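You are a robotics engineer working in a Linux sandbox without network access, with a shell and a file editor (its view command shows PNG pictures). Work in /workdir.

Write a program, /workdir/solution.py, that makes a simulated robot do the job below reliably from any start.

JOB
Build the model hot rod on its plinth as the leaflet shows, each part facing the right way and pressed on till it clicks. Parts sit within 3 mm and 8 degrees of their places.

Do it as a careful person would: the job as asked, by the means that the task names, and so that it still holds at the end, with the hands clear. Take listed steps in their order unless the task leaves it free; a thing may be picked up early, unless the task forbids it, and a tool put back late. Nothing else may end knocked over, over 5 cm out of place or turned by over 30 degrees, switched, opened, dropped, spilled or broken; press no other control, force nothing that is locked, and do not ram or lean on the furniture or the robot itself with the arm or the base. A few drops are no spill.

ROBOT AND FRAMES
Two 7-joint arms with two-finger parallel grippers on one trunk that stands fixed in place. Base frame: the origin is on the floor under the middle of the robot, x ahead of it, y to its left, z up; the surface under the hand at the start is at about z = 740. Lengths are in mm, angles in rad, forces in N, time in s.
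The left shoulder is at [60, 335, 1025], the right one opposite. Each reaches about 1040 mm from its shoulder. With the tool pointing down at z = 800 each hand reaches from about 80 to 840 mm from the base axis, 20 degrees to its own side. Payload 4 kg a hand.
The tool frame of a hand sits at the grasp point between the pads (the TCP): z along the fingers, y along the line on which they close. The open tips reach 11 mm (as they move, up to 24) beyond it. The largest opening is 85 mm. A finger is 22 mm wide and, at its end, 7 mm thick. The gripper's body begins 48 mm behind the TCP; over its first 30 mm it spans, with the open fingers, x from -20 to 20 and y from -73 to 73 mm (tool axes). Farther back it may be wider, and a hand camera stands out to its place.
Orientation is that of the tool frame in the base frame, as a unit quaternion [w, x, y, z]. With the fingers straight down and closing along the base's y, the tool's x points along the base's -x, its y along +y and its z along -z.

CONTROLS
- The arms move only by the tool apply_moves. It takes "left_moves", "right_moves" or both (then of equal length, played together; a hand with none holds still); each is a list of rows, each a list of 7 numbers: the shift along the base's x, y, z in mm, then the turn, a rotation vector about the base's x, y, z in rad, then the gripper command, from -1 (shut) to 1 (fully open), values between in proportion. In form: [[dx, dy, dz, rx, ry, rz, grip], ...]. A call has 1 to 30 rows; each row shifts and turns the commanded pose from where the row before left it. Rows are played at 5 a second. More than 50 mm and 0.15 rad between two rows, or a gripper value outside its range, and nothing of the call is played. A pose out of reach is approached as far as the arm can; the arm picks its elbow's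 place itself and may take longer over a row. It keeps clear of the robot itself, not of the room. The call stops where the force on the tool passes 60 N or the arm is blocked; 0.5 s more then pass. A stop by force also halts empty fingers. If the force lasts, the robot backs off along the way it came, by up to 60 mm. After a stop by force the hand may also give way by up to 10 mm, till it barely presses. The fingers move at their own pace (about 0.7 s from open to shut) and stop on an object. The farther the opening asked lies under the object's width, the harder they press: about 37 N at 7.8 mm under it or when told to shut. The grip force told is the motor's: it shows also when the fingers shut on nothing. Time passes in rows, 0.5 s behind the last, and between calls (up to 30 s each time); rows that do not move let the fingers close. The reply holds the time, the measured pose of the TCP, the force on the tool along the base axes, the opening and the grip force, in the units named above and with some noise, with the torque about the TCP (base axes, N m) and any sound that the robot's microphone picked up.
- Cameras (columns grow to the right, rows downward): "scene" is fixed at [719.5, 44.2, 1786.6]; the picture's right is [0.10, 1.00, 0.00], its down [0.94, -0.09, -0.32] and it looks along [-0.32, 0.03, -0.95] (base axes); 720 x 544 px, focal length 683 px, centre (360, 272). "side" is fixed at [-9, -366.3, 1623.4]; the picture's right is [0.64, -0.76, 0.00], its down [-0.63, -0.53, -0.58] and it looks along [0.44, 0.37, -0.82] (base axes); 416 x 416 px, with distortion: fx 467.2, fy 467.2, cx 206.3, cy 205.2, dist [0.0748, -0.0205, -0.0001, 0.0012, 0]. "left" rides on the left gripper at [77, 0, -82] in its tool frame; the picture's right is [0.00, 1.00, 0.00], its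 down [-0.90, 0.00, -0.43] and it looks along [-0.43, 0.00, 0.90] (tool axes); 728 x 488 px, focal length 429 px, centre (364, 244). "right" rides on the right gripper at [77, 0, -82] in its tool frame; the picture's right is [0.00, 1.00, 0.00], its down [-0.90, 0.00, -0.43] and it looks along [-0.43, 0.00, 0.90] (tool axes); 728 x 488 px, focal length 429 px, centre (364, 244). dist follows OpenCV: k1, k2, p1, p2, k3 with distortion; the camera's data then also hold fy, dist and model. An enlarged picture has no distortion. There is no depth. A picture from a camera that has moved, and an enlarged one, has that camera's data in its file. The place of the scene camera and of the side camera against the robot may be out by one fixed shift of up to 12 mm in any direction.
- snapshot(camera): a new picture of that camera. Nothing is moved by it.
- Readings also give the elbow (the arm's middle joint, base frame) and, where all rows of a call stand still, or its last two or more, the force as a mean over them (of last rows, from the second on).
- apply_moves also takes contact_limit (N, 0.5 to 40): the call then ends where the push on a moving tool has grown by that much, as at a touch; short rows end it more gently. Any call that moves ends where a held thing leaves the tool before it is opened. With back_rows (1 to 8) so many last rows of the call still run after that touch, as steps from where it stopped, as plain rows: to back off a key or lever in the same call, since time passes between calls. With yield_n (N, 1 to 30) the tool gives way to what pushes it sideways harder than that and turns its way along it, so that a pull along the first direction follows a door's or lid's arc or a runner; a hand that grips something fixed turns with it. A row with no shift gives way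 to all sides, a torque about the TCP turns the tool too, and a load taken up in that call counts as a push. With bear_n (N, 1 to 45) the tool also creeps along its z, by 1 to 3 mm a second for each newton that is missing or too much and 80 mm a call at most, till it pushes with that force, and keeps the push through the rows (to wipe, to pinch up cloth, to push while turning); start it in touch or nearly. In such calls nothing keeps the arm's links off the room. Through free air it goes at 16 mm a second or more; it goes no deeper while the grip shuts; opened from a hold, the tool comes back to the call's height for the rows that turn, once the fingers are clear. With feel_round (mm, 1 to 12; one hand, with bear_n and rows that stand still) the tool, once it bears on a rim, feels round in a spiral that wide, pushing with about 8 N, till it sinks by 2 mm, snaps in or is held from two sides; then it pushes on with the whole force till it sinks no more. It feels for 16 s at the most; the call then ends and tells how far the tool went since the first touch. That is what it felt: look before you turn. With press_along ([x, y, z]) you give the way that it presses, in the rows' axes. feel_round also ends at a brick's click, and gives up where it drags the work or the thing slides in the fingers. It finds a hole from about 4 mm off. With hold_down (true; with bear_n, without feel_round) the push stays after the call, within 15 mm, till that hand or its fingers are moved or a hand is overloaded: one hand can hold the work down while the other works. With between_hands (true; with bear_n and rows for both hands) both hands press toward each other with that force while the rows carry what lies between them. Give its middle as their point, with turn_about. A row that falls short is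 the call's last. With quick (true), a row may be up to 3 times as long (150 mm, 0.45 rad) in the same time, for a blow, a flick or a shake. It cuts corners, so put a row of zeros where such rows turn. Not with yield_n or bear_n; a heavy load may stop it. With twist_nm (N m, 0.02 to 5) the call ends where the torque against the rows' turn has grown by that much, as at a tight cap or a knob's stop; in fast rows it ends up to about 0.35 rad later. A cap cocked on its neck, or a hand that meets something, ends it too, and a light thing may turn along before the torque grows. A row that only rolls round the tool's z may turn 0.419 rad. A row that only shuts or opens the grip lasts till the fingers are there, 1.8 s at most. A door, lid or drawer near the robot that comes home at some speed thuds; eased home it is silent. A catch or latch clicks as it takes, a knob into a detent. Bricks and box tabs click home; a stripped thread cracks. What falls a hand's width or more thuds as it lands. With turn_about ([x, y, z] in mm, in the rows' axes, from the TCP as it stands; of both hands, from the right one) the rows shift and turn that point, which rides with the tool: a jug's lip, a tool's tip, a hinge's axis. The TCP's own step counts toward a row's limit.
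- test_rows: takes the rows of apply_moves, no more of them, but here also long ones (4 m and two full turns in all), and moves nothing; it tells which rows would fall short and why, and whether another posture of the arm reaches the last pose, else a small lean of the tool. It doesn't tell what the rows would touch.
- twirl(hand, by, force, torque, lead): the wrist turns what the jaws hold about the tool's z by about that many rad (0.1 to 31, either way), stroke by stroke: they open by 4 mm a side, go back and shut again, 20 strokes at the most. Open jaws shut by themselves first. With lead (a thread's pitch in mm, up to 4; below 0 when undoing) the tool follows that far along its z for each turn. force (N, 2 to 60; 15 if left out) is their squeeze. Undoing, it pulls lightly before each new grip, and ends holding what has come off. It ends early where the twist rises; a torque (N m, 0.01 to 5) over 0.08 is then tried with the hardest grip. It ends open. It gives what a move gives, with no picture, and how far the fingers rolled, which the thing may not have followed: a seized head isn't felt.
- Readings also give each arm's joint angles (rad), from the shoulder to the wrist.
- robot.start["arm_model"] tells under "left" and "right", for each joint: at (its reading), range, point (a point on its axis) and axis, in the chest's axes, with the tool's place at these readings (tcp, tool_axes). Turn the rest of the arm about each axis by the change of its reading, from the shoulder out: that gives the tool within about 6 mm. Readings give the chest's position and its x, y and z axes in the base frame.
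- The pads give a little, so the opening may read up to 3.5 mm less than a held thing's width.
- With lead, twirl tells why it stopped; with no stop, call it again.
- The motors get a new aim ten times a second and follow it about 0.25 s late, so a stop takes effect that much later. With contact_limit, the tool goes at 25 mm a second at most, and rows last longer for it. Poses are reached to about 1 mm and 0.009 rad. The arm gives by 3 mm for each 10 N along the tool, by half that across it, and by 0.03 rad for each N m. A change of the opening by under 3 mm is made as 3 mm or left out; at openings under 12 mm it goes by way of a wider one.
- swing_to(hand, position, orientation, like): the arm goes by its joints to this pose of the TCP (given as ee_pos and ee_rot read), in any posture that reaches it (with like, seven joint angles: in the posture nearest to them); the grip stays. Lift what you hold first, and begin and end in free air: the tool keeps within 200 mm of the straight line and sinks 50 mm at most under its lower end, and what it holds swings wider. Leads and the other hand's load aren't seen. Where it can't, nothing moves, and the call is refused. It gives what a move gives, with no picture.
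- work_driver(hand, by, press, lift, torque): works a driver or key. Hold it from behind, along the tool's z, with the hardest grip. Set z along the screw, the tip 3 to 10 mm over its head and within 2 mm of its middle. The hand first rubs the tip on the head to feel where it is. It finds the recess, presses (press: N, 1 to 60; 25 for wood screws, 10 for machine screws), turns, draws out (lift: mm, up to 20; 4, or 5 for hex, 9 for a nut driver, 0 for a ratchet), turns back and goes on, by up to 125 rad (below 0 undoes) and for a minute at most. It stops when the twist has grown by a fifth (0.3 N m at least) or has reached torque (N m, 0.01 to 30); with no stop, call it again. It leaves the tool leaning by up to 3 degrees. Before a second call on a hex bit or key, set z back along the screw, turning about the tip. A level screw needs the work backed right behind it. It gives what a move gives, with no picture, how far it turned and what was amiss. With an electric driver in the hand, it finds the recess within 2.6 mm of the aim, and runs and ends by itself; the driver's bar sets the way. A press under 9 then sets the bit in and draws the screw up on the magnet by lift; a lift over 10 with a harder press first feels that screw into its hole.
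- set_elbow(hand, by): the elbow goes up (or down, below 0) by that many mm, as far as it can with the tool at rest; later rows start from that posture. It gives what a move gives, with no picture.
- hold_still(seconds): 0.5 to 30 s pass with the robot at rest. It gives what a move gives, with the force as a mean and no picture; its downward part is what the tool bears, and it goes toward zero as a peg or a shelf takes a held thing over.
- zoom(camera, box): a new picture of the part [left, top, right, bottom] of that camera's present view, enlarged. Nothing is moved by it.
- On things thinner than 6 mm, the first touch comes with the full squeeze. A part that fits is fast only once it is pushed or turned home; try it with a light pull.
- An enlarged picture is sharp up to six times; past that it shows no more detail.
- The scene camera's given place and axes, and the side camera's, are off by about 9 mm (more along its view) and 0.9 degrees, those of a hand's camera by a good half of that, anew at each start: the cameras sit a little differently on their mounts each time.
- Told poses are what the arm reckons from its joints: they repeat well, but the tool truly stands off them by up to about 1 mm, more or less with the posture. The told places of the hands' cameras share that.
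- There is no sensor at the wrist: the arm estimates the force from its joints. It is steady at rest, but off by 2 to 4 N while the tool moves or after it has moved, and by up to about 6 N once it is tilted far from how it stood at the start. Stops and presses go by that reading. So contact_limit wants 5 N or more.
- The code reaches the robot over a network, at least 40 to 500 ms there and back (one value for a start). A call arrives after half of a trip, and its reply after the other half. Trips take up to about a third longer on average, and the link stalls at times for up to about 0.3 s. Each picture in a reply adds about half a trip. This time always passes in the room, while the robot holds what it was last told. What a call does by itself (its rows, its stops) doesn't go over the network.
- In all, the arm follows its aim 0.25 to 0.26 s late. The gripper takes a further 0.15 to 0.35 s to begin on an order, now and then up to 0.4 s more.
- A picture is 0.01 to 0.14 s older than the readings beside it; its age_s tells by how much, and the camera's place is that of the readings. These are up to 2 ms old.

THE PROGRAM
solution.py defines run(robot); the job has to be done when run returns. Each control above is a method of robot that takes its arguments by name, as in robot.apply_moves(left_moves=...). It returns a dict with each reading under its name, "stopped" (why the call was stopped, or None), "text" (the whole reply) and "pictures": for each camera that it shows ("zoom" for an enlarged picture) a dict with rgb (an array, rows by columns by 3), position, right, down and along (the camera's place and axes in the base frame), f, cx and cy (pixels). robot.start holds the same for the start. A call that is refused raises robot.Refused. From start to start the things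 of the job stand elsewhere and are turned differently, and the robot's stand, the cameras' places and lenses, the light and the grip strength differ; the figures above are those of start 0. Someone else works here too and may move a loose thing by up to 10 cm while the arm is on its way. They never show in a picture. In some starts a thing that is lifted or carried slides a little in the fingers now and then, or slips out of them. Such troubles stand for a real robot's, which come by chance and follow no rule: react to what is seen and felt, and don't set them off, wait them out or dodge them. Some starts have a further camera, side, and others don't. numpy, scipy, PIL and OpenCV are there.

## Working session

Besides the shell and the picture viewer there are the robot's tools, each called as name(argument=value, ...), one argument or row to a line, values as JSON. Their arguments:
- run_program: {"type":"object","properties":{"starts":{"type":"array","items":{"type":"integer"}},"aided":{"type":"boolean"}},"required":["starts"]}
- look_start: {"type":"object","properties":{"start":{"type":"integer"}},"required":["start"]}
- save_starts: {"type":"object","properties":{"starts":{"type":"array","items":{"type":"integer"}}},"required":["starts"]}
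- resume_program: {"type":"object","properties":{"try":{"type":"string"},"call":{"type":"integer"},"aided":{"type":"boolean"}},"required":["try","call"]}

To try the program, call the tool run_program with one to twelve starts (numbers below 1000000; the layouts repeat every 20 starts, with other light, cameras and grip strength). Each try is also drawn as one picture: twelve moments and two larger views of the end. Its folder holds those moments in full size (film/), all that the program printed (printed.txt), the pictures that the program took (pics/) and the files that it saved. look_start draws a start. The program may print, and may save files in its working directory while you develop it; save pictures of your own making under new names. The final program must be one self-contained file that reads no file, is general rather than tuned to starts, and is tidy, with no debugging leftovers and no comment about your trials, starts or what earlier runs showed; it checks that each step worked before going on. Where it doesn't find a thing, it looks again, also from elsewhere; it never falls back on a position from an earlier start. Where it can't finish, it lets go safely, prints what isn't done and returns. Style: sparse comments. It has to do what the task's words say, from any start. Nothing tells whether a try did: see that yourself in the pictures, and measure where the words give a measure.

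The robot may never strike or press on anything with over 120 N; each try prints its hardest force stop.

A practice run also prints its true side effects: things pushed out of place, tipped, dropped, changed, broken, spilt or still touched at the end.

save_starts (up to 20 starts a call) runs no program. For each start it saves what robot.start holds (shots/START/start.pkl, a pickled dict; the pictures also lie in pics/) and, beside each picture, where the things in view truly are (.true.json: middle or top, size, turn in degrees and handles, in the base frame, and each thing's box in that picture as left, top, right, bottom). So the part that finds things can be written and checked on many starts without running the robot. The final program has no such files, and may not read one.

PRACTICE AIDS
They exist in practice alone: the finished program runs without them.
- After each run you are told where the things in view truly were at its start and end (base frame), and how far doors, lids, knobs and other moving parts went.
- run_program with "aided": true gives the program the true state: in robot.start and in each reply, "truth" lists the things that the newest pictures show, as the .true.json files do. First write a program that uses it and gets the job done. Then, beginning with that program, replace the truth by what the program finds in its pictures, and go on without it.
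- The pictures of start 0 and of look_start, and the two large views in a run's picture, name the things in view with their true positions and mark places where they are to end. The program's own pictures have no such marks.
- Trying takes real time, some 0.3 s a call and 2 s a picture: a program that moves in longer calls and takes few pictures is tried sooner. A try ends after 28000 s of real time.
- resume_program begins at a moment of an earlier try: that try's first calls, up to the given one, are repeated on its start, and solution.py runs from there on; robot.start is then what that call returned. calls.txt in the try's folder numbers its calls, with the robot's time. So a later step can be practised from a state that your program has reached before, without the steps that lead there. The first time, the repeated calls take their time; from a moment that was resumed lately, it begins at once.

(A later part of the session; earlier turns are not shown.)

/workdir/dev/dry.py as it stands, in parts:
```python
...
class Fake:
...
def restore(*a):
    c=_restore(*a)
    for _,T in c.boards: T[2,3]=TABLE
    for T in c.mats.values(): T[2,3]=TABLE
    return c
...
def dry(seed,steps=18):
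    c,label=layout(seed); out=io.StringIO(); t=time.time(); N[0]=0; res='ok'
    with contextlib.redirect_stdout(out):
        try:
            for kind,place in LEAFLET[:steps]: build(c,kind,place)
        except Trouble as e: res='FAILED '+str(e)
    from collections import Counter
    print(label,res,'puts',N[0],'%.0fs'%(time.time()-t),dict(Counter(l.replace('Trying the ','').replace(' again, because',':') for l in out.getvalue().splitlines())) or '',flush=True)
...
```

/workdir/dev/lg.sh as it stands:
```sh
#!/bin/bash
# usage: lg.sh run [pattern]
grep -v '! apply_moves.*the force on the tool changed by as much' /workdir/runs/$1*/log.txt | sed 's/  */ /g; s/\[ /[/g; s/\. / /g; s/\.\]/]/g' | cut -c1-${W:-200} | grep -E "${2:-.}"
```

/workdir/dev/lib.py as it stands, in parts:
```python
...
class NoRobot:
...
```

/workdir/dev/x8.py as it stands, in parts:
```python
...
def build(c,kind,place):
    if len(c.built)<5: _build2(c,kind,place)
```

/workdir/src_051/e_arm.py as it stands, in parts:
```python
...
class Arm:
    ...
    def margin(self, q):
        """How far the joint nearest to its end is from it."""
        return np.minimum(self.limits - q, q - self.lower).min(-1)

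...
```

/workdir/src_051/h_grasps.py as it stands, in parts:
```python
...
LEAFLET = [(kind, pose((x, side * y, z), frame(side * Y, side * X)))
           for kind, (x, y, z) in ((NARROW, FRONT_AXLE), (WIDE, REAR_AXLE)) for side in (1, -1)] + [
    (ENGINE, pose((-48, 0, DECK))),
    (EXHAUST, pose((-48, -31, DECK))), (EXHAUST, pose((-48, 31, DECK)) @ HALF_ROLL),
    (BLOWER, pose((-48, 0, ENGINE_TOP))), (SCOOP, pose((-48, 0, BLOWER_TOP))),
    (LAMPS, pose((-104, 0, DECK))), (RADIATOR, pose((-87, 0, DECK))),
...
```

```bash
cd /workdir && python3 - <<'E'
import pickle,cv2,numpy as np
def load(r):
    f=open(f'runs/055_start{r}/views.pkl','rb');o=[]
    while True:
        try:o.append(pickle.load(f))
        except EOFError:return o
ims=[]
np.set_printoptions(precision=2,suppress=True)
for r,vs in ((443,(220,221,222)),(483,(205,206,207)),(503,(147,148,149))):
    V=load(r);row=[]
    for v in vs:
        x=V[v];im=cv2.imdecode(x['pic']['rgb'],1);im=cv2.resize(im,(480,int(480*im.shape[0]/im.shape[1])))[:400]
        c=np.zeros((400,480,3),np.uint8);c[:len(im)]=im;row.append(c)
        print(r,v,x['time'],x['tool'][:3,3],x['tool'][:3,0],x['tool'][:3,2],x['opening'])
    ims.append(np.hstack(row))
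cv2.imwrite('/tmp/a.png',np.vstack(ims))
E
```

```text
443 220 2239.7 [ 613.4 -119.5  943.3] [-0.01  1.   -0.  ] [ 0.01 -0.   -1.  ] 45.1
443 221 2239.7 [ 613.4 -119.5  943.3] [-0.01  1.   -0.  ] [ 0.01 -0.   -1.  ] 45.1
443 222 2253.1 [ 623.5 -306.5  897.5] [0.5  0.87 0.  ] [ 0.  0. -1.] 44.3
483 205 2231.2 [ 599.9 -118.1  943.1] [-0.03  1.   -0.  ] [ 0. -0. -1.] 45.2
483 206 2231.2 [ 599.9 -118.1  943.1] [-0.03  1.   -0.  ] [ 0. -0. -1.] 45.2
483 207 2244.7 [ 609.8 -309.2  898.1] [0.5  0.86 0.01] [ 0.    0.01 -1.  ] 44.5
503 147 1724.4 [587.5 -60.5 932.3] [-0.03  1.    0.  ] [ 0.01  0.   -1.  ] 22.8
503 148 1724.4 [587.5 -60.5 932.3] [-0.03  1.    0.  ] [ 0.01  0.   -1.  ] 22.8
503 149 1744.5 [ 577.4 -266.9  887.1] [0.5  0.86 0.05] [ 0.03  0.04 -1.  ] 22.8
```

View /tmp/a.png

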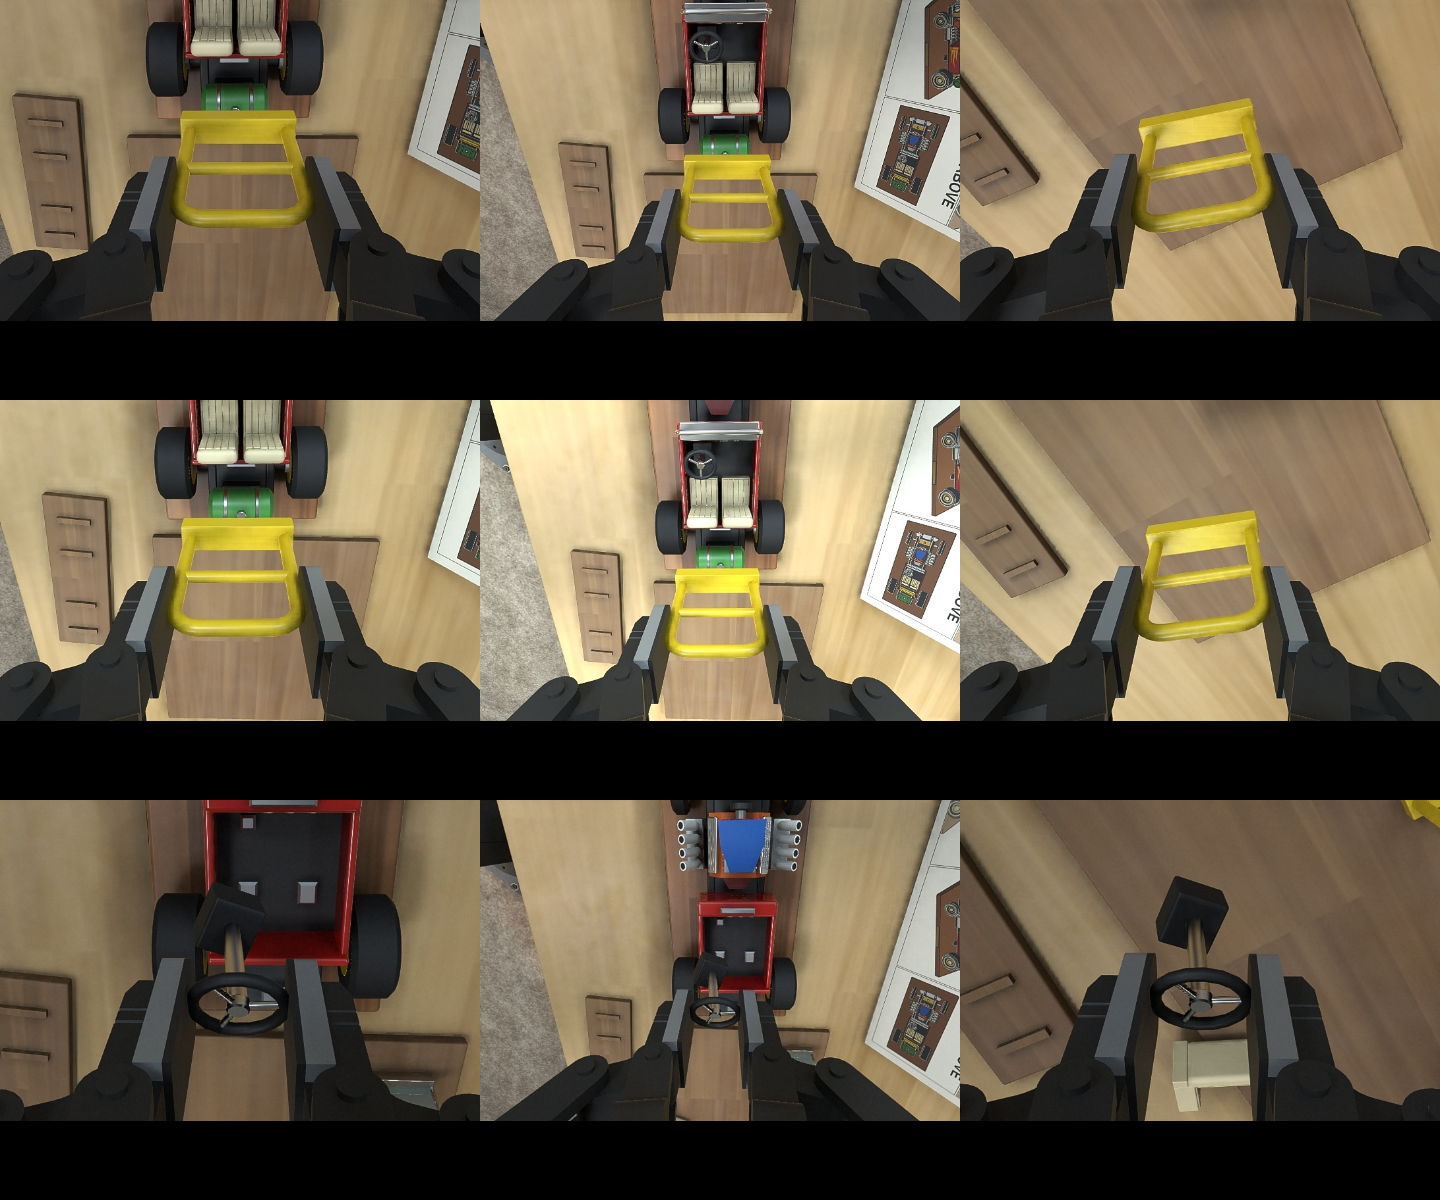

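```bash
cd /workdir && cat dev/xr.py dev/x8.py | head -70; sed -n 1,117p src/f_hand.py; sed -n 159,227p src/f_hand.py; cat src/e_arm.py
```

```text
FROM=None
_run,_survey,_build,_Cell=run,survey,build,Cell
def survey(c):
    if not FROM: _survey(c); checkpoint(c,'m0'); print('unseen',[p.kind.name for p in c.parts if p.T is None])
def build(c,kind,place):
    n=next(i for i,s in enumerate(LEAFLET) if s[1] is place)
    if n>=len(c.built)-1: _build(c,kind,place); checkpoint(c,'m%d'%(n+1))
def run(robot):
    global Cell
    c=restore(robot,FROM) if FROM else fresh(robot)
    Cell=lambda r:c
    _run(robot)

_build2=build
def build(c,kind,place):
    if len(c.built)<5: _build2(c,kind,place)


# ---------------------------------------------------------------- the hands

STIFFNESS = 1.9  # N/mm, of an arm that presses on something
TRUNK = Solid([rod((x, y, TABLE), (x, y, top), radius, 12)
               for x, y, top, radius in ((-30, 0, 1800, 85), (60, 335, 1080, 55), (60, -335, 1080, 55))])


class Trouble(Exception):
    """A step did not go as planned."""


class NoWay(Trouble):
    """An arm cannot get to where it is wanted."""


class Lost(Trouble):
    """A part cannot be found."""


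class Unclear(Trouble):
    """A picture does not show how a part is held."""


class Hand:
    """One arm with its gripper and camera."""

    def __init__(self, cell, name):
        self.cell, self.name, self.arm = cell, name, Arm(cell.reading, name)
        self.side = 1 if name == 'left' else -1
        self.correction, self.wood = np.eye(4), None
        self.command, self.refused, self.parked = 85.0, [], self.q
        self.bias, self.effort = np.zeros(3), 0
        self.held, self.hold, self.width = None, None, 0.0
        self.trust = 0.0  # how well a picture has borne out the hold since the part last touched anything
        self.seeds = np.random.default_rng(1).uniform(self.arm.lower, self.arm.limits, (400, 7))
        self.seeds[:, 1] = abs(self.seeds[:, 1]) * 0.6
        self.seeds[:, 0] *= 0.4
        self.seeds[:, 2] *= 0.5

    @property
    def other(self):
        return self.cell.hands[HANDS[self.side > 0]]

    @property
    def T(self):
        return reading_pose(self.cell.reading, self.name)

    @property
    def q(self):
        return np.array(self.cell.reading[self.name + '_joint angles'])

    @property
    def opening(self):
        return float(np.clip(self.cell.reading[self.name + '_grip_width'], 0, 85))

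    @property
    def force(self):
        return np.array(self.cell.reading[self.name + '_ft_force'])

    @property
    def is_empty(self):
        return self.opening < 1.5

    @property
    def load(self):
        return [(self.held.kind.shape, self.T @ self.hold)] if self.held else []

    @property
    def own_spheres(self):
        """Spheres round the hand and its load, in the tool frame."""
        spheres = hand_spheres(self.opening)
        if self.held:
            shape = self.held.kind.shape
            spheres = np.vstack([spheres, np.r_[apply(self.hold, shape.centre), shape.radius]])
        return spheres

    def spheres(self, q):
        """Centres and radii of spheres round the hand, its load and the arm, for each posture."""
        T, joints, _ = self.arm.forward(q)
        local = self.own_spheres
        links = [joints[:, a] + t * (joints[:, b] - joints[:, a])
                 for a, b, n in ((6, 5, 2), (5, 3, 6), (3, 1, 6)) for t in np.arange(n) / n]
        centres = local[:, :3] @ T[:, :3, :3].transpose(0, 2, 1) + T[:, None, :3, 3]
        radii = np.r_[local[:, 3], 44, 48, 58, [50] * 5, 66, [52] * 5]
        return np.concatenate([centres, np.stack(links, 1)], 1), radii

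    def clearance(self, q, low=False, other_q=None):
        """Room to the things, the other arm and the trunk; in low postures the hand itself is among the things."""
        centres, radii = self.spheres(q)
        room = self.cell.room(centres, 30 if low else CLUTTER) - radii
        theirs, their_radii = self.other.spheres(self.other.q if other_q is None else other_q)
        apart = np.linalg.norm(centres[:, :, None] - theirs.reshape(-1, 3), axis=3) - np.tile(their_radii, len(theirs))
        barred = [80 * np.linalg.norm(q - posture, axis=1) - 10 for posture in self.refused]
        trunk = TRUNK.distance(centres[:, :-7].reshape(-1, 3)).reshape(len(centres), -1) - radii[:-7]
        return np.min([room[:, -12 if low else 0:].min(1), (apart.min(2) - radii).min(1), trunk.min(1), *barred], 0)

    def strain(self, q):
        """What speaks against a posture: joint ends, a straight arm, a low elbow, a flipped wrist, a long way."""
        elbow = self.arm.forward(q)[1][:, 3]
        return (40 * np.maximum(0.45 - self.arm.margin(q), 0) ** 2 + 3 * np.maximum(0.7 - q[:, 3], 0)
                + np.maximum(1330 - elbow[:, 2], 0) / 120 + np.maximum(230 - self.side * elbow[:, 1], 0) / 80
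                + 3 * np.clip(0.25 - q[:, 5], 0, 0.5) + 0.12 * abs(q - self.q).sum(1))

    def postures(self, goals, seeds=8, room=8, low=False, other_q=None):
        """For each tool pose the easiest clear posture and its strain (inf if there is none)."""
        goals = np.reshape(goals, (-1, 4, 4))
        starts = np.vstack([self.q, self.seeds[:seeds - 1]])
        q, reached = self.arm.solve(np.repeat(goals, seeds, 0), np.tile(starts, (len(goals), 1)), 30, ease=0.35)
        cost = np.full(len(q), np.inf)
        k = np.flatnonzero(reached & (self.arm.margin(q) > 0.08))
        if len(k):
            cost[k] = np.where(self.clearance(q[k], low, other_q) > room, self.strain(q[k]), np.inf)
        best = np.arange(len(goals)) * seeds + cost.reshape(-1, seeds).argmin(1)
        return q[best], cost[best]

        low, reached = self.arm.solve(goals, q)
        return low[reached & (self.arm.margin(low) > 0.15)]

    def exposure(self, q):
        """How far above or beside the middle of the table a load is in these postures."""
        away = self.arm.forward(q.reshape(-1, 7))[0][:, :3, 3] - self.cell.plinth[:3, 3] - 50 * X
        return np.maximum(abs(away) - (70, 480, 160), 0).sum(1).reshape(q.shape[:-1]) / 100

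    def route(self, goal, room=25):
        """Postures that lead to the goal, the goal last."""
        ends = np.array([self.q, goal])
        if self.is_clear(*ends, room):
            return [goal]
        vias = self.detours(ends)
        if self.held:
            vias = np.vstack([vias, self.over_table(np.vstack([vias, np.linspace(*ends, 7)]))])
        stops, clear = np.vstack([ends, vias[self.clearance(vias) > room]]), set()
        lengths = np.linalg.norm((stops[:, None] - stops) * [1, 1, 1, 1, 0.6, 0.6, 0.3], axis=2) + 0.2
        if self.held:
            lengths += 2 * self.exposure(stops) + 3 * self.exposure((stops[:, None] + stops) / 2)
        while (after := dijkstra(lengths, indices=1, return_predecessors=True)[1])[0] >= 0:
            path = [0]
            while path[-1] != 1:
                leg = path[-1], after[path[-1]]
                if leg not in clear and not self.is_clear(*stops[list(leg)], room):
                    break
                clear.add(leg)
                path.append(leg[1])
            if path[-1] == 1:
                return stops[path[1:]]
            lengths[leg] = lengths[leg[::-1]] = 0
        raise NoWay(f'no clear way for the {self.name} arm')

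    def swing(self, goal, splits=2):
        T = self.arm.forward(goal)[0][0]
        path = self.arm.forward(np.linspace(self.q, goal, 9))[0][:, :3, 3]
        if splits == 0 or np.linalg.norm(path - np.linspace(path[0], path[-1], 9), axis=1).max() < 60:
            x, y, z, w = Rotation.from_matrix(T[:3, :3]).as_quat()
            try:
                stopped = self.cell.call('swing_to', hand=self.name, position=T[:3, 3].tolist(),
                                         orientation=[w, x, y, z], like=goal.tolist())['stopped']
                if stopped:
                    raise Trouble(f'the {self.name} arm was stopped: {stopped}')
                return
            except self.cell.robot.Refused:
                if splits == 0:
                    self.refused.append((self.q + goal) / 2)
                    raise
        self.swing((self.q + goal) / 2, splits - 1)
        self.swing(goal, splits - 1)

    def travel(self, goal):
        """Goes to a posture through free air: by a narrow way if need be, by another where a swing is refused."""
        for _ in range(4):
            try:
                stops = self.route(goal)
            except NoWay:
                stops = self.route(goal, room=10)
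            with suppress(self.cell.robot.Refused):
                for stop in stops:
                    self.swing(stop)
                return
            note('refused', self.refused[-1], goal)
        raise NoWay(f'the {self.name} arm finds no way')

    def rows(self, shift, twist=np.zeros(3), step=30.0, count=1):
        n = int(max(count, np.ceil(np.linalg.norm(shift) / step), np.ceil(np.linalg.norm(twist) / 0.12)))
        return [(np.r_[shift, twist] / n).tolist() + [self.command / 42.5 - 1]] * n



# ---------------------------------------------------------------- the arms

def reading_pose(reading, hand):
    w, x, y, z = reading[hand + '_ee_rot']
    return pose(reading[hand + '_ee_pos'], Rotation.from_quat([x, y, z, w]).as_matrix())


class Arm:
    """Kinematics of one arm, for many postures at once."""

    def __init__(self, start, hand):
        model = start['arm_model'][hand]
        chest = pose(start['chest position'], np.array(start['chest axes']).T)
        self.at, self.limits = np.array(model['at']), np.array(model['range'])[:, 1]
        self.lower = np.array(model['range'])[:, 0]
        self.points = apply(chest, model['point'])
        self.axes = unit(np.array(model['axis']) @ chest[:3, :3].T)
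        self.tool = chest @ pose(model['tcp'], frame(*np.array(model['tool_axes'])[[2, 1]]))
        self.skews = np.cross(np.eye(3), self.axes[:, None])

    def forward(self, q):
        """Tool poses, and a point and the direction of each joint's axis."""
        angles = (np.atleast_2d(q) - self.at)[..., None, None]
        turns = np.eye(3) + np.sin(angles) * self.skews + (1 - np.cos(angles)) * (self.skews @ self.skews)
        n = len(angles)
        R, p = np.broadcast_to(np.eye(3), (n, 3, 3)), np.zeros((n, 3))
        points, axes = np.empty((n, 7, 3)), np.empty((n, 7, 3))
        for j in range(7):
            points[:, j], axes[:, j] = R @ self.points[j] + p, R @ self.axes[j]
            R = R @ turns[:, j]
            p = points[:, j] - R @ self.points[j]
        T = np.tile(np.eye(4), (n, 1, 1))
        T[:, :3, :3], T[:, :3, 3] = R @ self.tool[:3, :3], R @ self.tool[:3, 3] + p
        return T, points, axes

    def margin(self, q):
        """How far the joint nearest to its end is from it."""
        return np.minimum(self.limits - q, q - self.lower).min(-1)

    def solve(self, goals, q, rounds=25, ease=0.0):
        """Postures near the seeds q that reach the goals, and whether they do."""
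        q = np.array(q, float)
        for k in range(rounds + 1):
            T, points, axes = self.forward(q)
            twist = Rotation.from_matrix(goals[..., :3, :3] @ T[:, :3, :3].transpose(0, 2, 1)).as_rotvec()
            error = np.c_[(goals[..., :3, 3] - T[:, :3, 3]) / 300, twist]
            if k == rounds or (not ease and abs(error).max() < 1e-3):
                return q, np.linalg.norm(error, axis=1) < 6e-3
            Jt = np.concatenate([np.cross(axes, T[:, None, :3, 3] - points) / 300, axes], 2)
            J = Jt.transpose(0, 2, 1)
            back = Jt @ np.linalg.inv(J @ Jt + 2e-3 * np.eye(6))
            drift = ease * self.easing(q) if k < rounds - 4 else np.zeros_like(q)
            step = drift + (back @ (error - (J @ drift[..., None])[..., 0])[..., None])[..., 0]
            q += step / np.maximum(1, abs(step).max(1, keepdims=True) / 0.5)
            q = np.clip(q, self.lower + 0.02, self.limits - 0.02)

    def easing(self, q):
        """The way out of the joints' ends and toward an upright elbow."""
        push = np.maximum(0.6 - (q - self.lower), 0) - np.maximum(0.6 - (self.limits - q), 0)
        push[:, 2] -= 0.15 * q[:, 2]
        return push
```

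```bash
cd /workdir && for r in 443 483; do echo "== $r"; W=170 dev/lg.sh 055_start$r | tail -14 | cut -d' ' -f4- | cut -c1-150; done; echo; W=170 dev/lg.sh 055_start443 | grep -B8 -A7 'no room' | cut -d' ' -f4- | cut -c1-150; tail -75 runs/055_start443/calls.txt | tr '\n' ';' | sed 's/apply_moves/m/g'
```

```text
== 443
v226 examine roll bar 1.03 (0.42 0.00) (462 462 461 409 408)
v226 plan roll bar right 4.69 up [0 -0 1] tilt 0.19 w 44.93 room 12.00 None
v226 grip 45.10 44.93 43.80 [-0.9 -1.7 2 ]
v226 carry 2 [1 -263 162] [10 -76 232]
v227 hold [0.8 0.87 0.87 0.87 0.9 ] 1 [-0.24 0.08 -0.01] [0.02 -0.29 0.05]
v228 car 0.56 (0.56) [-0.2 0.03 0.02] [0.01 -0.03 -0.02]
v229 hold [0.79 0.85 0.85 0.84 0.88] 2 [0 -0.1 0.08] [0.06 -0.15 0.06]
v230 car 0.61 (0.61) [-0.28 -0.32 -0.3 ] [-0.03 -0.01 0.16]
v230 off [0 0] [0 0 0] [-0.6 0.64 -0.45] [0.2 -0.2 -0.5] tilt 0.35
v230 fed 1.25 [-0.09 -0.25 1.25] [-2.2 -2.8 8.5]
v230 press [11.8 14.8 24.3] [-5.8 -4.6 23.8] 45.10
v231 car 0.55 (0.55) [0.61 -0.36 0.22] [0 -0 -0.3]
v232 sits roll bar True 0.96 [-0.1 0.1 -0 ][-0 -0 -0]
v232 MOUNTED roll bar True True [612.2 -45.2]
== 483
v211 examine roll bar 0.98 (0.49 0.00) (448 447 447 396 396)
v211 plan roll bar right 4.60 up [0 0 1] tilt 0.15 w 44.93 room 12.00 None
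v211 grip 45.20 44.93 35.10 [-1.5 -1.1 1.7]
v211 carry 2 [2 -264 162] [11 -75 232]
v212 hold [0.54 0.85 0.85 0.85 0.88] 2 [0.27 -1 -0.05] [-0.22 0.45 0.1 ]
v213 car 0.55 (0.55) [-0.1 -0.08 -0.11] [0.04 0.02 -0.01]
v214 hold [0.52 0.86 0.86 0.86 0.51] 1 [-0.4 0.07 -0.29] [-0.02 -0.03 0.07]
v215 car 0.59 (0.59) [-0.05 -0.21 -0.19] [0.01 0.01 0.13]
v215 off [0 0] [0 0 0] [-0.09 0.82 -0.31] [-1.7 -1.3 2.2] tilt 0.61
v215 fed 2.39 [0.42 -0.47 2.39] [-3.6 -3.6 10.3]
v215 press [12.6 15.6 18 19.4 11.5] [-2.8 -1.2 13.7] 45.20
v216 car 0.54 (0.54) [0.29 0.35 0.29] [-0.01 0.01 -0.07]
v217 sits roll bar True 0.94 [-0.1 0.2 -0.1][0 -0 -0]
v217 MOUNTED roll bar True True [597.5 -43.7]

v199 carry 2 [2 -372 140] [25 -97 202]
v200 hold [0.62 0.7 0.7 0.71 0.82] 4 [0.9 -3.8 -1 ] [12 0.2 -0.5]
v201 car 0.54 (0.54) [-0.54 -0.21 -0.1 ] [-0.09 -0.02 0.02]
v201 carry 2 [-11 -97 179] [3 -92 202]
v202 hold [0.73 0.81 0.82 0.82 0.83] 1 [0.1 0.23 0.06] [-0 -0 -0.01]
v203 car 0.57 (0.57) [-0.12 0.19 -0.02] [0.05 -0.03 -0.03]
v204 hold [0.71 0.81 0.81 0.81 0.82] 1 [0.19 0.09 0.13] [0.03 -0.07 0.05]
v205 car 0.63 (0.63) [0.06 0.38 -0.2 ] [0.11 -0.02 -0.05]
v205 TROUBLE the fingers have no room to put the tank on 
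v205 carry 2 [1 -365 134] [30 -92 202]
v206 hold [0.55 0.82 0.82 0.82 0.84] 1 [-0.33 -0.33 -0.26] [0.03 0.04 0.04]
v206 fed 1.70 [0.72 0.11 1.7 ] [0.8 -2.8 3.6]
v206 plan tank right 4.56 up [0 0 1] tilt 0.00 w 23.92 room 12.00 None
v208 examine tank 0.88 (1.12 0.00) (325 325 290 290 290)
v208 plan tank right 4.52 up [-0 -0 1] tilt 0.15 w 23.92 room 12.00 None
v208 grip 23.90 23.92 43.60 [0.1 -1.5 0.4]
1306 2223.1 s m;1307 2224.8 s m;1308 2225.6 s m;1309 2226.8 s m;1310 2229.9 s swing_to;1311 2238.6 s swing_to;1312 2239.7 s hold_still;1313 2239.8 s zoom;1314 2240.3 s snapshot;1315 2241.3 s m;1316 2245.0 s m;1317 2246.6 s hold_still;1318 2247.6 s m;1319 2248.3 s m;1320 2250.8 s swing_to;1321 2252.1 s swing_to;1322 2253.1 s hold_still;1323 2253.2 s zoom;1324 2255.6 s swing_to;1325 2256.7 s hold_still;1326 2256.8 s zoom;1327 2261.1 s m;1328 2264.1 s m;1329 2265.1 s m;1330 2266.6 s m;1331 2268.2 s m;1332 2269.1 s m;1333 2271.6 s swing_to;1334 2272.6 s m;1335 2273.6 s hold_still;1336 2273.7 s zoom;1337 2274.9 s m;1338 2276.0 s hold_still;1339 2276.1 s zoom;1340 2279.8 s m;1341 2280.8 s m;1342 2281.6 s m;1343 2283.3 s m;1344 2284.9 s m;1345 2285.6 s m;1346 2286.8 s m;1347 2290.3 s swing_to;1348 2292.4 s swing_to;1349 2293.4 s hold_still;1350 2293.5 s zoom;1351 2293.9 s snapshot;1352 2295.1 s m;1353 2299.6 s m;1354 2300.7 s hold_still;1355 2300.7 s zoom;1356 2301.2 s snapshot;1357 2302.4 s m;1358 2303.1 s m;1359 2303.9 s m;1360 2310.5 s m;1361 2311.4 s m;1362 2312.4 s m;1363 2313.4 s m;1364 2314.6 s m;1365 2315.7 s m;1366 2316.9 s m;1367 2318.7 s m;1368 2320.3 s m;1369 2321.8 s m;1370 2322.6 s m;1371 2323.4 s m;1372 2324.4 s hold_still;1373 2324.5 s snapshot;1374 2325.9 s hold_still;1375 2326.0 s zoom;1376 2327.8 s hold_still;1377 2328.6 s m;1378 2329.3 s m;1379 2331.2 s swing_to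;1380 2333.2 s swing_to;
```

```bash
cd /workdir && python3 - <<'E'
import glob
for d in sorted(glob.glob('runs/049_*')+glob.glob('runs/05[015]_*')):
    rows=[l.split() for l in open(d+'/calls.txt') if l[0].isdigit()]
    t0=0;o=[];prev=''
    for r in rows:
        n,t,k=int(r[0]),float(r[1]),r[3]
        if k=='swing_to' and prev=='swing_to' and t-t0>4.6: o.append(f'{n}@{t:.0f}:{t-t0:.1f}')
        t0=t;prev=k
    print(d[5:],' '.join(o))
E
cat dev/dry.py | head -60; nproc
```

```text
049_start426 17@38:5.1 93@171:6.3 210@411:4.7 253@487:7.5 254@494:7.1 309@587:5.4 435@803:6.0 451@838:6.8 562@1029:8.0 589@1091:4.8 868@1593:11.0 1061@1934:4.9 1076@1964:5.1 1089@2005:5.9 1512@2745:5.5
049_start427 10@27:15.7 17@50:4.6 87@207:4.9 173@371:6.4 174@377:5.8 189@408:5.0 195@422:4.6 232@484:6.6 292@587:5.3 293@592:4.8 358@707:6.1 374@742:6.9 406@796:5.6 716@1340:9.6 819@1524:5.6 831@1560:6.8 847@1594:6.9 879@1651:12.6 895@1685:6.5 926@1740:8.1 941@1768:5.8 997@1867:10.4 1012@1897:5.1 1177@2183:7.0 1178@2190:7.1
049_start429 16@34:4.8 174@324:6.4 175@329:5.5 190@361:5.5 233@431:5.2 292@531:10.3 351@638:5.8 556@959:7.1 602@1040:7.6 603@1047:6.8 657@1138:7.4 658@1146:8.2 751@1314:6.1 767@1344:7.3 797@1395:10.0 812@1421:5.1 813@1429:7.7 844@1485:10.4 860@1517:6.8 1094@1886:4.8 1135@1959:8.5
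049_start430 16@38:5.7 92@221:8.2 117@294:5.8 176@401:6.0 235@509:4.9 293@617:6.2 294@622:5.4 353@748:9.4 370@782:5.3 428@897:5.7 489@1014:5.6 516@1076:5.5 645@1324:4.9 743@1518:6.2 795@1613:4.8 813@1648:7.7 884@1793:9.7 1046@2097:7.4 1047@2103:6.6 1074@2156:7.6 1116@2242:11.2 1215@2440:6.7 1267@2535:5.2
049_start432 10@26:9.5 178@368:6.7 179@375:6.5 314@599:6.3 357@669:6.0 418@767:5.0 429@795:6.6 554@1005:6.1 667@1195:4.8 788@1398:5.9 803@1425:6.4 862@1526:8.6 923@1630:7.5 1012@1776:6.8 1069@1864:4.9 1081@1896:5.8 1210@2116:5.6 1230@2144:5.3 1238@2164:4.8 1255@2200:6.0 1283@2247:5.7 1324@2318:5.6 1369@2388:8.4
049_start433 16@33:5.0 139@270:5.2 171@333:5.2 201@402:5.1 216@432:5.2 217@437:5.1 317@593:5.3 372@683:4.6 431@788:4.6 432@796:7.7 486@879:6.1 525@947:5.3 628@1103:4.6 671@1174:8.1 879@1527:8.1 895@1560:7.6 1084@1858:4.8 1154@1972:5.4 1168@2004:5.6 1184@2033:8.5 1229@2105:5.1 1242@2132:5.2
049_start434 16@32:4.6 92@166:8.0 176@326:5.4 219@407:5.4 389@670:11.4 390@677:6.8 448@774:5.7 459@803:5.6 545@934:5.9 727@1249:5.6 771@1320:10.1 816@1392:5.1 831@1420:6.6 886@1513:6.0 901@1541:5.8 931@1598:5.7 1132@1917:6.5
050_start435 43@58:5.7 160@292:5.2 208@370:7.7 350@589:5.3 351@594:4.9 407@696:8.5 493@836:5.1 506@865:5.2 740@1230:5.8 999@1671:10.2 1015@1703:6.2 1045@1758:10.8 1061@1788:6.1 1087@1836:5.7 1151@1936:8.1 1166@1963:6.3 1180@1996:7.3 1196@2023:4.6 1311@2198:5.3 1444@2409:6.7 1459@2441:8.8
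050_start436 51@80:5.3 187@360:6.3 188@366:6.1 203@397:10.2 333@614:5.9 417@766:5.2 575@1064:6.7 629@1172:8.0 810@1487:9.9 881@1619:10.7 897@1650:5.8 929@1704:4.8 944@1736:8.2 1008@1841:5.0 1009@1846:5.1 1024@1876:7.9 1025@1882:5.9 1056@1930:7.0 1174@2126:4.8 1202@2180:4.8
050_start437 180@347:4.9 221@416:5.1 261@477:5.0 328@578:6.0 329@583:5.5 385@689:11.8 445@781:7.2 474@836:4.8 504@880:7.2 609@1049:4.7 694@1185:4.8 695@1190:4.8 762@1310:4.8 770@1331:6.5 786@1362:7.0 816@1412:10.6 938@1612:5.2 953@1642:6.7 962@1669:5.7
050_start438 119@252:4.7 262@488:5.9 321@585:5.7 322@590:5.5 379@694:7.7 395@724:6.8 396@729:4.6 497@896:4.6 512@926:8.5 542@978:6.1 658@1178:6.1 759@1354:8.7 760@1363:8.7 785@1413:5.4 830@1493:10.1 846@1527:4.7 922@1654:5.0 1000@1794:9.7 1078@1934:5.7 1203@2152:6.9
050_start439 92@191:8.0 175@353:7.2 215@431:8.3 257@501:6.3 279@539:4.6 317@604:4.8 332@637:6.6 372@711:11.0 391@748:9.2 402@769:5.6 409@783:5.7 505@950:6.2 520@979:5.2 637@1173:6.6 798@1444:4.7 808@1470:6.4 833@1519:6.3 948@1712:10.2 1077@1940:5.4 1087@1968:5.9 1162@2101:5.5 1239@2236:5.4 1410@2519:5.9
050_start440 75@148:5.8 136@310:4.8 146@334:8.4 289@579:6.1 290@584:5.3 349@683:5.9 406@785:4.9 494@937:5.8 629@1175:5.1 778@1461:7.8 793@1494:4.7 803@1526:12.5 893@1704:5.9 894@1709:5.3 923@1767:15.0 939@1802:5.7 986@1892:5.8 1018@1957:5.8 1037@1991:5.3 1044@2012:5.3 1313@2509:6.1 1398@2674:11.4
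050_start441 16@34:5.3 42@63:6.3 180@333:7.4 181@339:5.9 196@369:5.9 238@439:5.8 295@530:5.9 296@535:5.8 352@635:9.4 485@861:4.6 540@968:15.4 656@1152:5.2 657@1157:4.9 698@1238:6.0 725@1285:4.9 820@1457:11.2 868@1541:5.8 883@1569:5.1 884@1575:5.4 956@1708:5.5 1031@1836:6.0
051_start442 51@96:5.5 185@408:5.0 200@438:5.6 212@468:6.1 267@564:5.2 326@671:5.7 327@676:5.5 382@794:10.5 405@845:5.0 448@927:5.3 465@970:6.2 480@1003:4.7 585@1203:10.3 600@1240:5.0 627@1290:5.5 696@1426:6.5 779@1595:4.7 833@1704:11.9 834@1709:4.7 883@1802:5.8 884@1808:5.8 1192@2407:6.3 1246@2507:4.9 1293@2603:6.7 1308@2639:7.1
051_start443 175@349:9.3 289@529:10.5 377@668:8.7 440@768:5.3 453@800:7.2 469@833:4.7 500@878:7.2 593@1021:7.7 649@1123:5.4 726@1267:7.0 771@1340:9.5 907@1566:7.0 962@1653:7.7 977@1680:4.7 1049@1812:6.0 1186@2021:4.6 1258@2145:9.0
051_start444 16@31:4.8 138@228:8.6 244@383:5.8 260@415:9.4 361@576:9.5 362@580:4.6 422@675:5.3 520@834:5.7 579@933:6.0 772@1260:11.9 847@1390:9.2 863@1418:6.0 919@1518:5.1 935@1546:6.1 936@1551:4.6 1132@1866:5.2 1258@2072:9.0
051_start451 16@32:5.0 124@268:4.7 184@364:5.6 185@369:5.8 243@463:7.2 302@570:9.4 359@669:8.7 378@707:8.6 400@748:4.9 548@1002:4.7 892@1606:10.9 1079@1932:6.5 1265@2259:6.8 1280@2286:8.4
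051_start455 117@231:5.3 144@315:8.2 159@342:4.9 218@444:4.7 289@562:4.7 346@660:5.5 347@665:5.0 403@774:8.6 664@1226:5.6 861@1587:9.9 877@1622:9.4 907@1680:6.1 922@1713:8.9 948@1765:5.0 1075@1991:6.4 1134@2112:15.5 1149@2142:6.5 1160@2174:7.6 1176@2203:7.8 1232@2305:6.3 1297@2410:5.3 1325@2455:5.4 1326@2460:5.5 1372@2548:7.0 1387@2581:9.0
051_start460 75@133:5.6 184@356:6.3 185@361:5.1 244@452:5.6 302@550:8.6 360@642:7.0 406@719:5.1 421@750:5.3 533@949:7.9 743@1321:5.0 744@1326:5.2 759@1358:4.7 772@1390:12.1 787@1415:4.9 788@1420:5.1 859@1546:5.1 887@1608:21.4 902@1638:6.8 1138@2024:6.5 1244@2204:6.0 1314@2337:6.6
051_start467 289@546:5.5 290@550:4.8 346@654:7.0 362@689:7.0 401@756:5.3 557@1045:6.4 566@1074:7.5 656@1231:7.9 906@1591:8.6 1040@1844:6.2 1055@1875:6.6 1087@1931:12.3 1103@1964:5.0 1135@2020:8.0 1150@2047:5.8 1207@2148:10.6 1304@2302:6.5 1400@2473:6.9 1401@2480:7.1
055_start443 173@349:9.4 320@584:10.6 382@679:6.8 383@687:8.3 445@787:5.3 458@818:7.1 474@852:4.8 549@963:5.9 550@969:5.8 595@1042:7.0 662@1163:5.3 788@1381:6.1 798@1409:6.7 844@1485:9.4 1054@1823:5.1 1173@2020:4.6 1311@2239:8.7
055_start445 51@86:5.7 183@365:5.2 225@442:5.6 270@518:5.6 328@622:6.1 329@627:5.5 385@740:9.5 444@841:6.9 493@934:5.9 513@972:6.2 521@995:4.8 720@1360:4.7 728@1379:5.0 783@1486:6.1 919@1742:9.0 935@1779:6.9 966@1837:9.0 1039@1986:9.0 1065@2049:5.8 1199@2292:6.4 1349@2572:6.7 1350@2578:6.8
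055_start446 16@33:5.0 92@144:6.1 176@295:6.4 351@567:8.8 367@602:7.2 484@784:7.7 511@840:5.0 646@1057:7.1 898@1489:10.9 1020@1683:6.0 1035@1713:7.7 1369@2249:5.5
055_start447 89@194:4.8 235@447:4.7 250@472:4.6 293@536:5.3 294@541:4.7 350@640:6.8 366@673:7.0 412@750:5.8 815@1411:11.9 830@1440:5.2 831@1445:5.0 862@1497:7.9 877@1524:5.7 935@1622:10.4 1108@1917:6.9 1109@1924:7.0
055_start483 10@26:15.6 114@271:10.8 292@567:10.5 350@659:6.7 412@762:5.5 426@795:6.6 480@902:4.7 495@935:8.4 509@970:7.1 601@1128:6.0 602@1134:6.0 650@1213:7.7 697@1291:5.2 706@1312:5.4 721@1342:5.3 800@1485:7.1 815@1511:5.0 847@1565:11.0 982@1798:6.2 1038@1889:7.6 1237@2230:8.8
055_start503 173@393:9.5 289@605:10.8 347@711:7.8 410@830:5.7 423@866:7.0 439@897:5.0 440@905:8.2 471@959:7.7 564@1132:7.4 726@1463:7.3 741@1493:5.9 774@1554:9.0 952@1890:7.4 1008@1994:7.9 1023@2025:6.1 1139@2239:4.8 1284@2492:9.0
import sys; sys.path.insert(0,'/workdir/dev')
exec(open('/workdir/dev/lib.py').read())
import io,contextlib
def note(*a,**k): pass
class Fake:
    class Refused(Exception): pass
    def __init__(s,c): s.c=c; s.start=c.robot.start; s.r=dict(c.reading,stopped=None,heard=None); s.block={h:0 for h in HANDS}
    def put(s,n,q):
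        T=s.c.hands[n].arm.forward(q)[0][0]; x,y,z,w=Rotation.from_matrix(T[:3,:3]).as_quat()
        s.r=dict(s.r); s.r[n+'_joint angles']=list(q); s.r[n+'_ee_pos']=list(T[:3,3]); s.r[n+'_ee_rot']=[w,x,y,z]; s.r[n+'_ft_force']=[0,0,0]
    def swing_to(s,hand,position,orientation,like): s.put(hand,np.array(like)); return s.r
    def hold_still(s,seconds): return s.r
    def apply_moves(s,left_moves=None,right_moves=None,bear_n=None,**k):
        n='left' if left_moves else 'right'; h=s.c.hands[n]; T=h.T; q=h.q
        for row in left_moves or right_moves:
            if any(row[:6]):
                T=pose(T[:3,3]+row[:3],turn(np.array(row[3:6]))@T[:3,:3]); q=h.arm.solve(T[None],q[None])[0][0]
        s.put(n,q); w=(row[6]+1)*42.5
        if w>s.block[n] and h.held: s.block[n]=0
        s.r[n+'_grip_width']=max(w,s.block[n])
        if bear_n: s.r[n+'_ft_force']=[0,0,38]
        return s.r
_pp=plan_pick
def plan_pick(c,h,part,aside):
    plan=_pp(c,h,part,aside); h.next_width=plan[1]; return plan
_so=Hand.set_opening
def so(h,o):
    h.cell.robot.block[h.name]=getattr(h,'next_width',0) if o==0 and sys._getframe(1).f_code.co_name=='take' else 0
    return _so(h,o)
Hand.set_opening=so
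def examine(c,h,p): pass
def check_hold(c,h): pass
def sight(c,h): return True
def look_closely(c,h,p): return True
def search_for(c,p): p.given_up=True; return False
def feed(h,goal,way,unloaded,force): h.shift(((goal[:3,3]-h.T[:3,3])@way)*way); return 0
Hand.feed=feed
def engage(c,h,place,aim,stops):
    seat=seat_pose(c,h,place)
    if tightest(seat,h.width,c.things(),SNUG)[0]<0.3: raise Trouble('no room for fingers')
    h.glide(seat); return True
def secure(c,h,p,place): c.add_to_car(p,place)
_pd=put_down; N=[0]
def put_down(*a): N[0]+=1; return _pd(*a)
_restore=restore
def restore(*a):
    c=_restore(*a)
    for _,T in c.boards: T[2,3]=TABLE
    for T in c.mats.values(): T[2,3]=TABLE
    return c
BASES=[d for d in sorted(glob.glob('/workdir/runs/04[1236]_start*')) if os.path.exists(d+'/state_m0.pkl')]
def layout(seed,steps=None):
    rng=np.random.default_rng(seed)
    while True:
        d=BASES[rng.integers(len(BASES))]; c=restore(NoRobot(),d+'/state_m0.pkl')
        if any(p.T is None for p in c.parts): continue
        yaw=rng.uniform(-np.pi,np.pi); P=pose(c.plinth[:3,3],turn(yaw*Z))
        pts=apply(P,CHASSIS.spots); low=pts[pts[:,2]<TABLE+14]
        if min(shape.distance(apply(inverse(T),low)).min() for shape,T in c.boards+c.loose()+[(STAND_ZONE,c.stand)])>8: break
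    by=np.array([rng.uniform(355,610),rng.uniform(-85,160),c.plinth[2,3]])-c.plinth[:3,3]
2
```

```bash
cd /workdir && sed -n 60,100p dev/dry.py; ls runs/052_start443 | tr '\n' ' '; cat > /tmp/q.py <<'E'
src=open('/workdir/dev/dry.py').read().split("BASES=")[0]
exec(src)
np.set_printoptions(precision=2,suppress=True,linewidth=160)
c=restore(NoRobot(),'/workdir/runs/052_start443/state_m0.pkl')
c.robot=Fake(c); c.reading=c.robot.r
print(c.hands['right'].arm.lower,c.hands['right'].arm.limits)
_bo=bring_over
def bring_over(c,h,place):
    q0=h.q; P=_bo(c,h,place)
    print(h.held.kind.name,h.name,'from',q0,'\n   high',P[0],'low',P[2],'margin',h.arm.margin(P))
    return P
for kind,place in LEAFLET: build(c,kind,place)
E
timeout 500 python3 /tmp/q.py
```

```text
    by=np.array([rng.uniform(355,610),rng.uniform(-85,160),c.plinth[2,3]])-c.plinth[:3,3]
    c.plinth=shifted(P,by); c.stand=shifted(c.stand,by); c.boards=[(s,shifted(T,by)) for s,T in c.boards]; c.mats={h:shifted(T,by) for h,T in c.mats.items()}
    for p in c.parts: p.T=shifted(p.T,by)
    c.robot=Fake(c); c.mishaps=(Trouble,)
    for h in c.hands.values(): c.robot.put(h.name,h.q)
    c.reading=c.robot.r
    return c,f'{seed} {os.path.basename(d)} at {c.plinth[:2,3].round()} yaw {np.degrees(yaw):.0f}'
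def dry(seed,steps=18):
    c,label=layout(seed); out=io.StringIO(); t=time.time(); N[0]=0; res='ok'
    with contextlib.redirect_stdout(out):
        try:
            for kind,place in LEAFLET[:steps]: build(c,kind,place)
        except Trouble as e: res='FAILED '+str(e)
    from collections import Counter
    print(label,res,'puts',N[0],'%.0fs'%(time.time()-t),dict(Counter(l.replace('Trying the ','').replace(' again, because',':') for l in out.getvalue().splitlines())) or '',flush=True)
if __name__=='__main__':
    for seed in range(int(sys.argv[1]),int(sys.argv[2])): dry(seed,int(sys.argv[3]))
calls.txt film film.png fits.pkl log.txt pics printed.txt solution.py state_m0.pkl state_m1.pkl state_m2.pkl state_m3.pkl state_m4.pkl views.pkl [-3.05 -2.2  -3.05  0.03 -3.05 -2.04 -3.05] [3.05 2.2  3.05 2.53 3.05 2.04 3.05]
narrow wheel left from [ 0.29  0.49 -0.05  1.85  0.03  0.8  -0.39] 
   high [ 0.25  1.1  -0.62  0.75  0.55  1.41 -0.69] low [ 0.23  1.13 -0.6   0.93  0.57  1.22 -0.76] margin [0.63 0.72 0.82]
narrow wheel left from [-0.49  0.58 -0.88  1.96  0.59  0.87  2.4 ] 
   high [ 0.29  0.79 -0.47  1.38  0.37  1.06  2.29] low [ 0.3   0.91 -0.43  1.38  0.42  0.95  2.28] margin [0.77 0.77 0.77]
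wide wheel right from [ 0.12  0.5  -0.27  1.86  0.18  0.81  2.59] 
   high [ 0.27  0.97 -0.18  0.88  0.15  1.3  -0.38] low [ 0.27  0.99 -0.17  1.11  0.16  1.05 -0.42] margin [0.74 0.86 0.99]
wide wheel right from [-0.03  0.44 -0.16  1.95  0.1   0.75 -0.29] 
   high [ 0.26  0.67 -0.25  1.52  0.19  0.98  2.6 ] low [ 0.27  0.84 -0.22  1.49  0.22  0.85  2.6 ] margin [0.45 0.45 0.45]
engine block left from [ 0.3   0.75  0.03  1.29 -0.03  1.1  -0.4 ] 
   high [ 0.42  0.92 -0.31  0.98  0.25  1.27 -2.28] low [ 0.41  0.98 -0.3   1.05  0.27  1.15 -2.3 ] margin [0.77 0.77 0.76]
exhaust left from [-0.06  0.94 -0.19  0.93  0.15  1.29 -0.1 ] 
   high [ 0.34  0.85 -0.54  1.08  0.41  1.31  2.29] low [ 0.34  0.95 -0.51  1.2   0.46  1.1   2.24] margin [0.73 0.79 0.81]
exhaust left from [ 0.02  0.74  0.11  1.31 -0.09  1.09  1.16] 
   high [ 0.32  1.05 -0.69  0.69  0.59  1.53  2.37] low [ 0.29  1.13 -0.67  0.85  0.62  1.32  2.32] margin [0.52 0.62 0.72]
blower left from [ 0.81  0.48  0.89  2.14  2.28 -0.44 -2.46] 
   high [ 0.34  1.04 -0.59  0.68  0.42  1.62 -0.72] low [ 0.31  1.1  -0.58  0.81  0.44  1.44 -0.75] margin [0.42 0.51 0.6 ]
air scoop left from [-0.42  0.64 -0.56  1.68  0.41  0.94  1.6 ] 
   high [ 0.29  0.95 -0.7   0.93  0.56  1.41 -0.86] low [ 0.28  1.   -0.68  1.02  0.58  1.29 -0.89] margin [0.63 0.69 0.75]
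headlamp bar left from [-0.22  0.72 -0.08  1.34  0.06  1.08  0.66] 
   high [ 0.32  0.77 -0.21  1.13  0.08  1.21 -0.53] low [ 0.32  0.88 -0.19  1.26  0.1   0.97 -0.53] margin [0.83 0.95 1.07]
radiator left from [ 0.24  0.73  0.3   1.38 -0.23  1.07 -1.99] 
   high [ 0.32  0.85 -0.4   1.02  0.31  1.32  0.87] low [ 0.32  0.95 -0.37  1.15  0.34  1.1   0.84] margin [0.73 0.83 0.94]
body right from [ 0.08  0.64 -0.1   1.46  0.06  1.04  1.39] 
   high [ 0.27  0.82 -0.41  1.05  0.31  1.33  0.97] low [ 0.27  0.94 -0.38  1.2   0.35  1.07  0.93] margin [0.71 0.84 0.97]
steering column right from [ 0.21  0.65  0.15  1.48 -0.11  1.02  1.54] 
   high [ 0.29  0.8  -0.4   1.08  0.29  1.31  0.95] low [ 0.29  0.88 -0.38  1.2   0.32  1.11  0.92] margin [0.73 0.83 0.93]
seat right from [-0.04  0.75  0.19  1.24 -0.14  1.16  1.28] 
   high [ 0.31  0.74 -0.22  1.15  0.15  1.27  2.66] low [ 0.31  0.82 -0.2   1.27  0.17  1.06  2.64] margin [0.4  0.41 0.42]
seat right from [-0.13  0.69  0.03  1.37 -0.02  1.09  1.2 ] 
   high [ 0.24  0.81 -0.36  1.04  0.27  1.33  2.61] low [ 0.24  0.89 -0.34  1.16  0.29  1.13  2.59] margin [0.44 0.45 0.47]
windscreen right from [ 0.16  0.89  0.01  1.02 -0.01  1.22 -1.72] 
   high [ 0.34  0.86 -0.39  0.99  0.3   1.34  0.93] low [ 0.33  0.93 -0.37  1.1   0.32  1.17  0.91] margin [0.7  0.79 0.87]
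tank right from [-0.28  0.74 -0.24  1.34  0.18  1.08  2.63] 
   high [ 0.24  0.74 -0.2   1.2   0.14  1.22 -0.4 ] low [ 0.24  0.85 -0.18  1.31  0.16  1.   -0.42] margin [0.82 0.94 1.05]
roll bar right from [ 0.07  0.86  0.    1.01 -0.    1.27 -1.63] 
   high [ 0.31  0.73 -0.14  1.12  0.1   1.29  1.17] low [ 0.31  0.83 -0.13  1.26  0.11  1.06  1.15] margin [0.75 0.87 0.98]
```

```bash
cd /workdir && cp final_051.py solution.py && grep -nE "open\(|pickle|note\(|truth|import " solution.py
```

```text
7:import itertools
8:import re
9:from contextlib import suppress
10:from copy import copy
11:from functools import cached_property, lru_cache
13:import cv2
14:import numpy as np
15:from scipy.sparse import csr_matrix
16:from scipy.sparse.csgraph import dijkstra
17:from scipy.spatial import ConvexHull, cKDTree
18:from scipy.spatial.transform import Rotation
```

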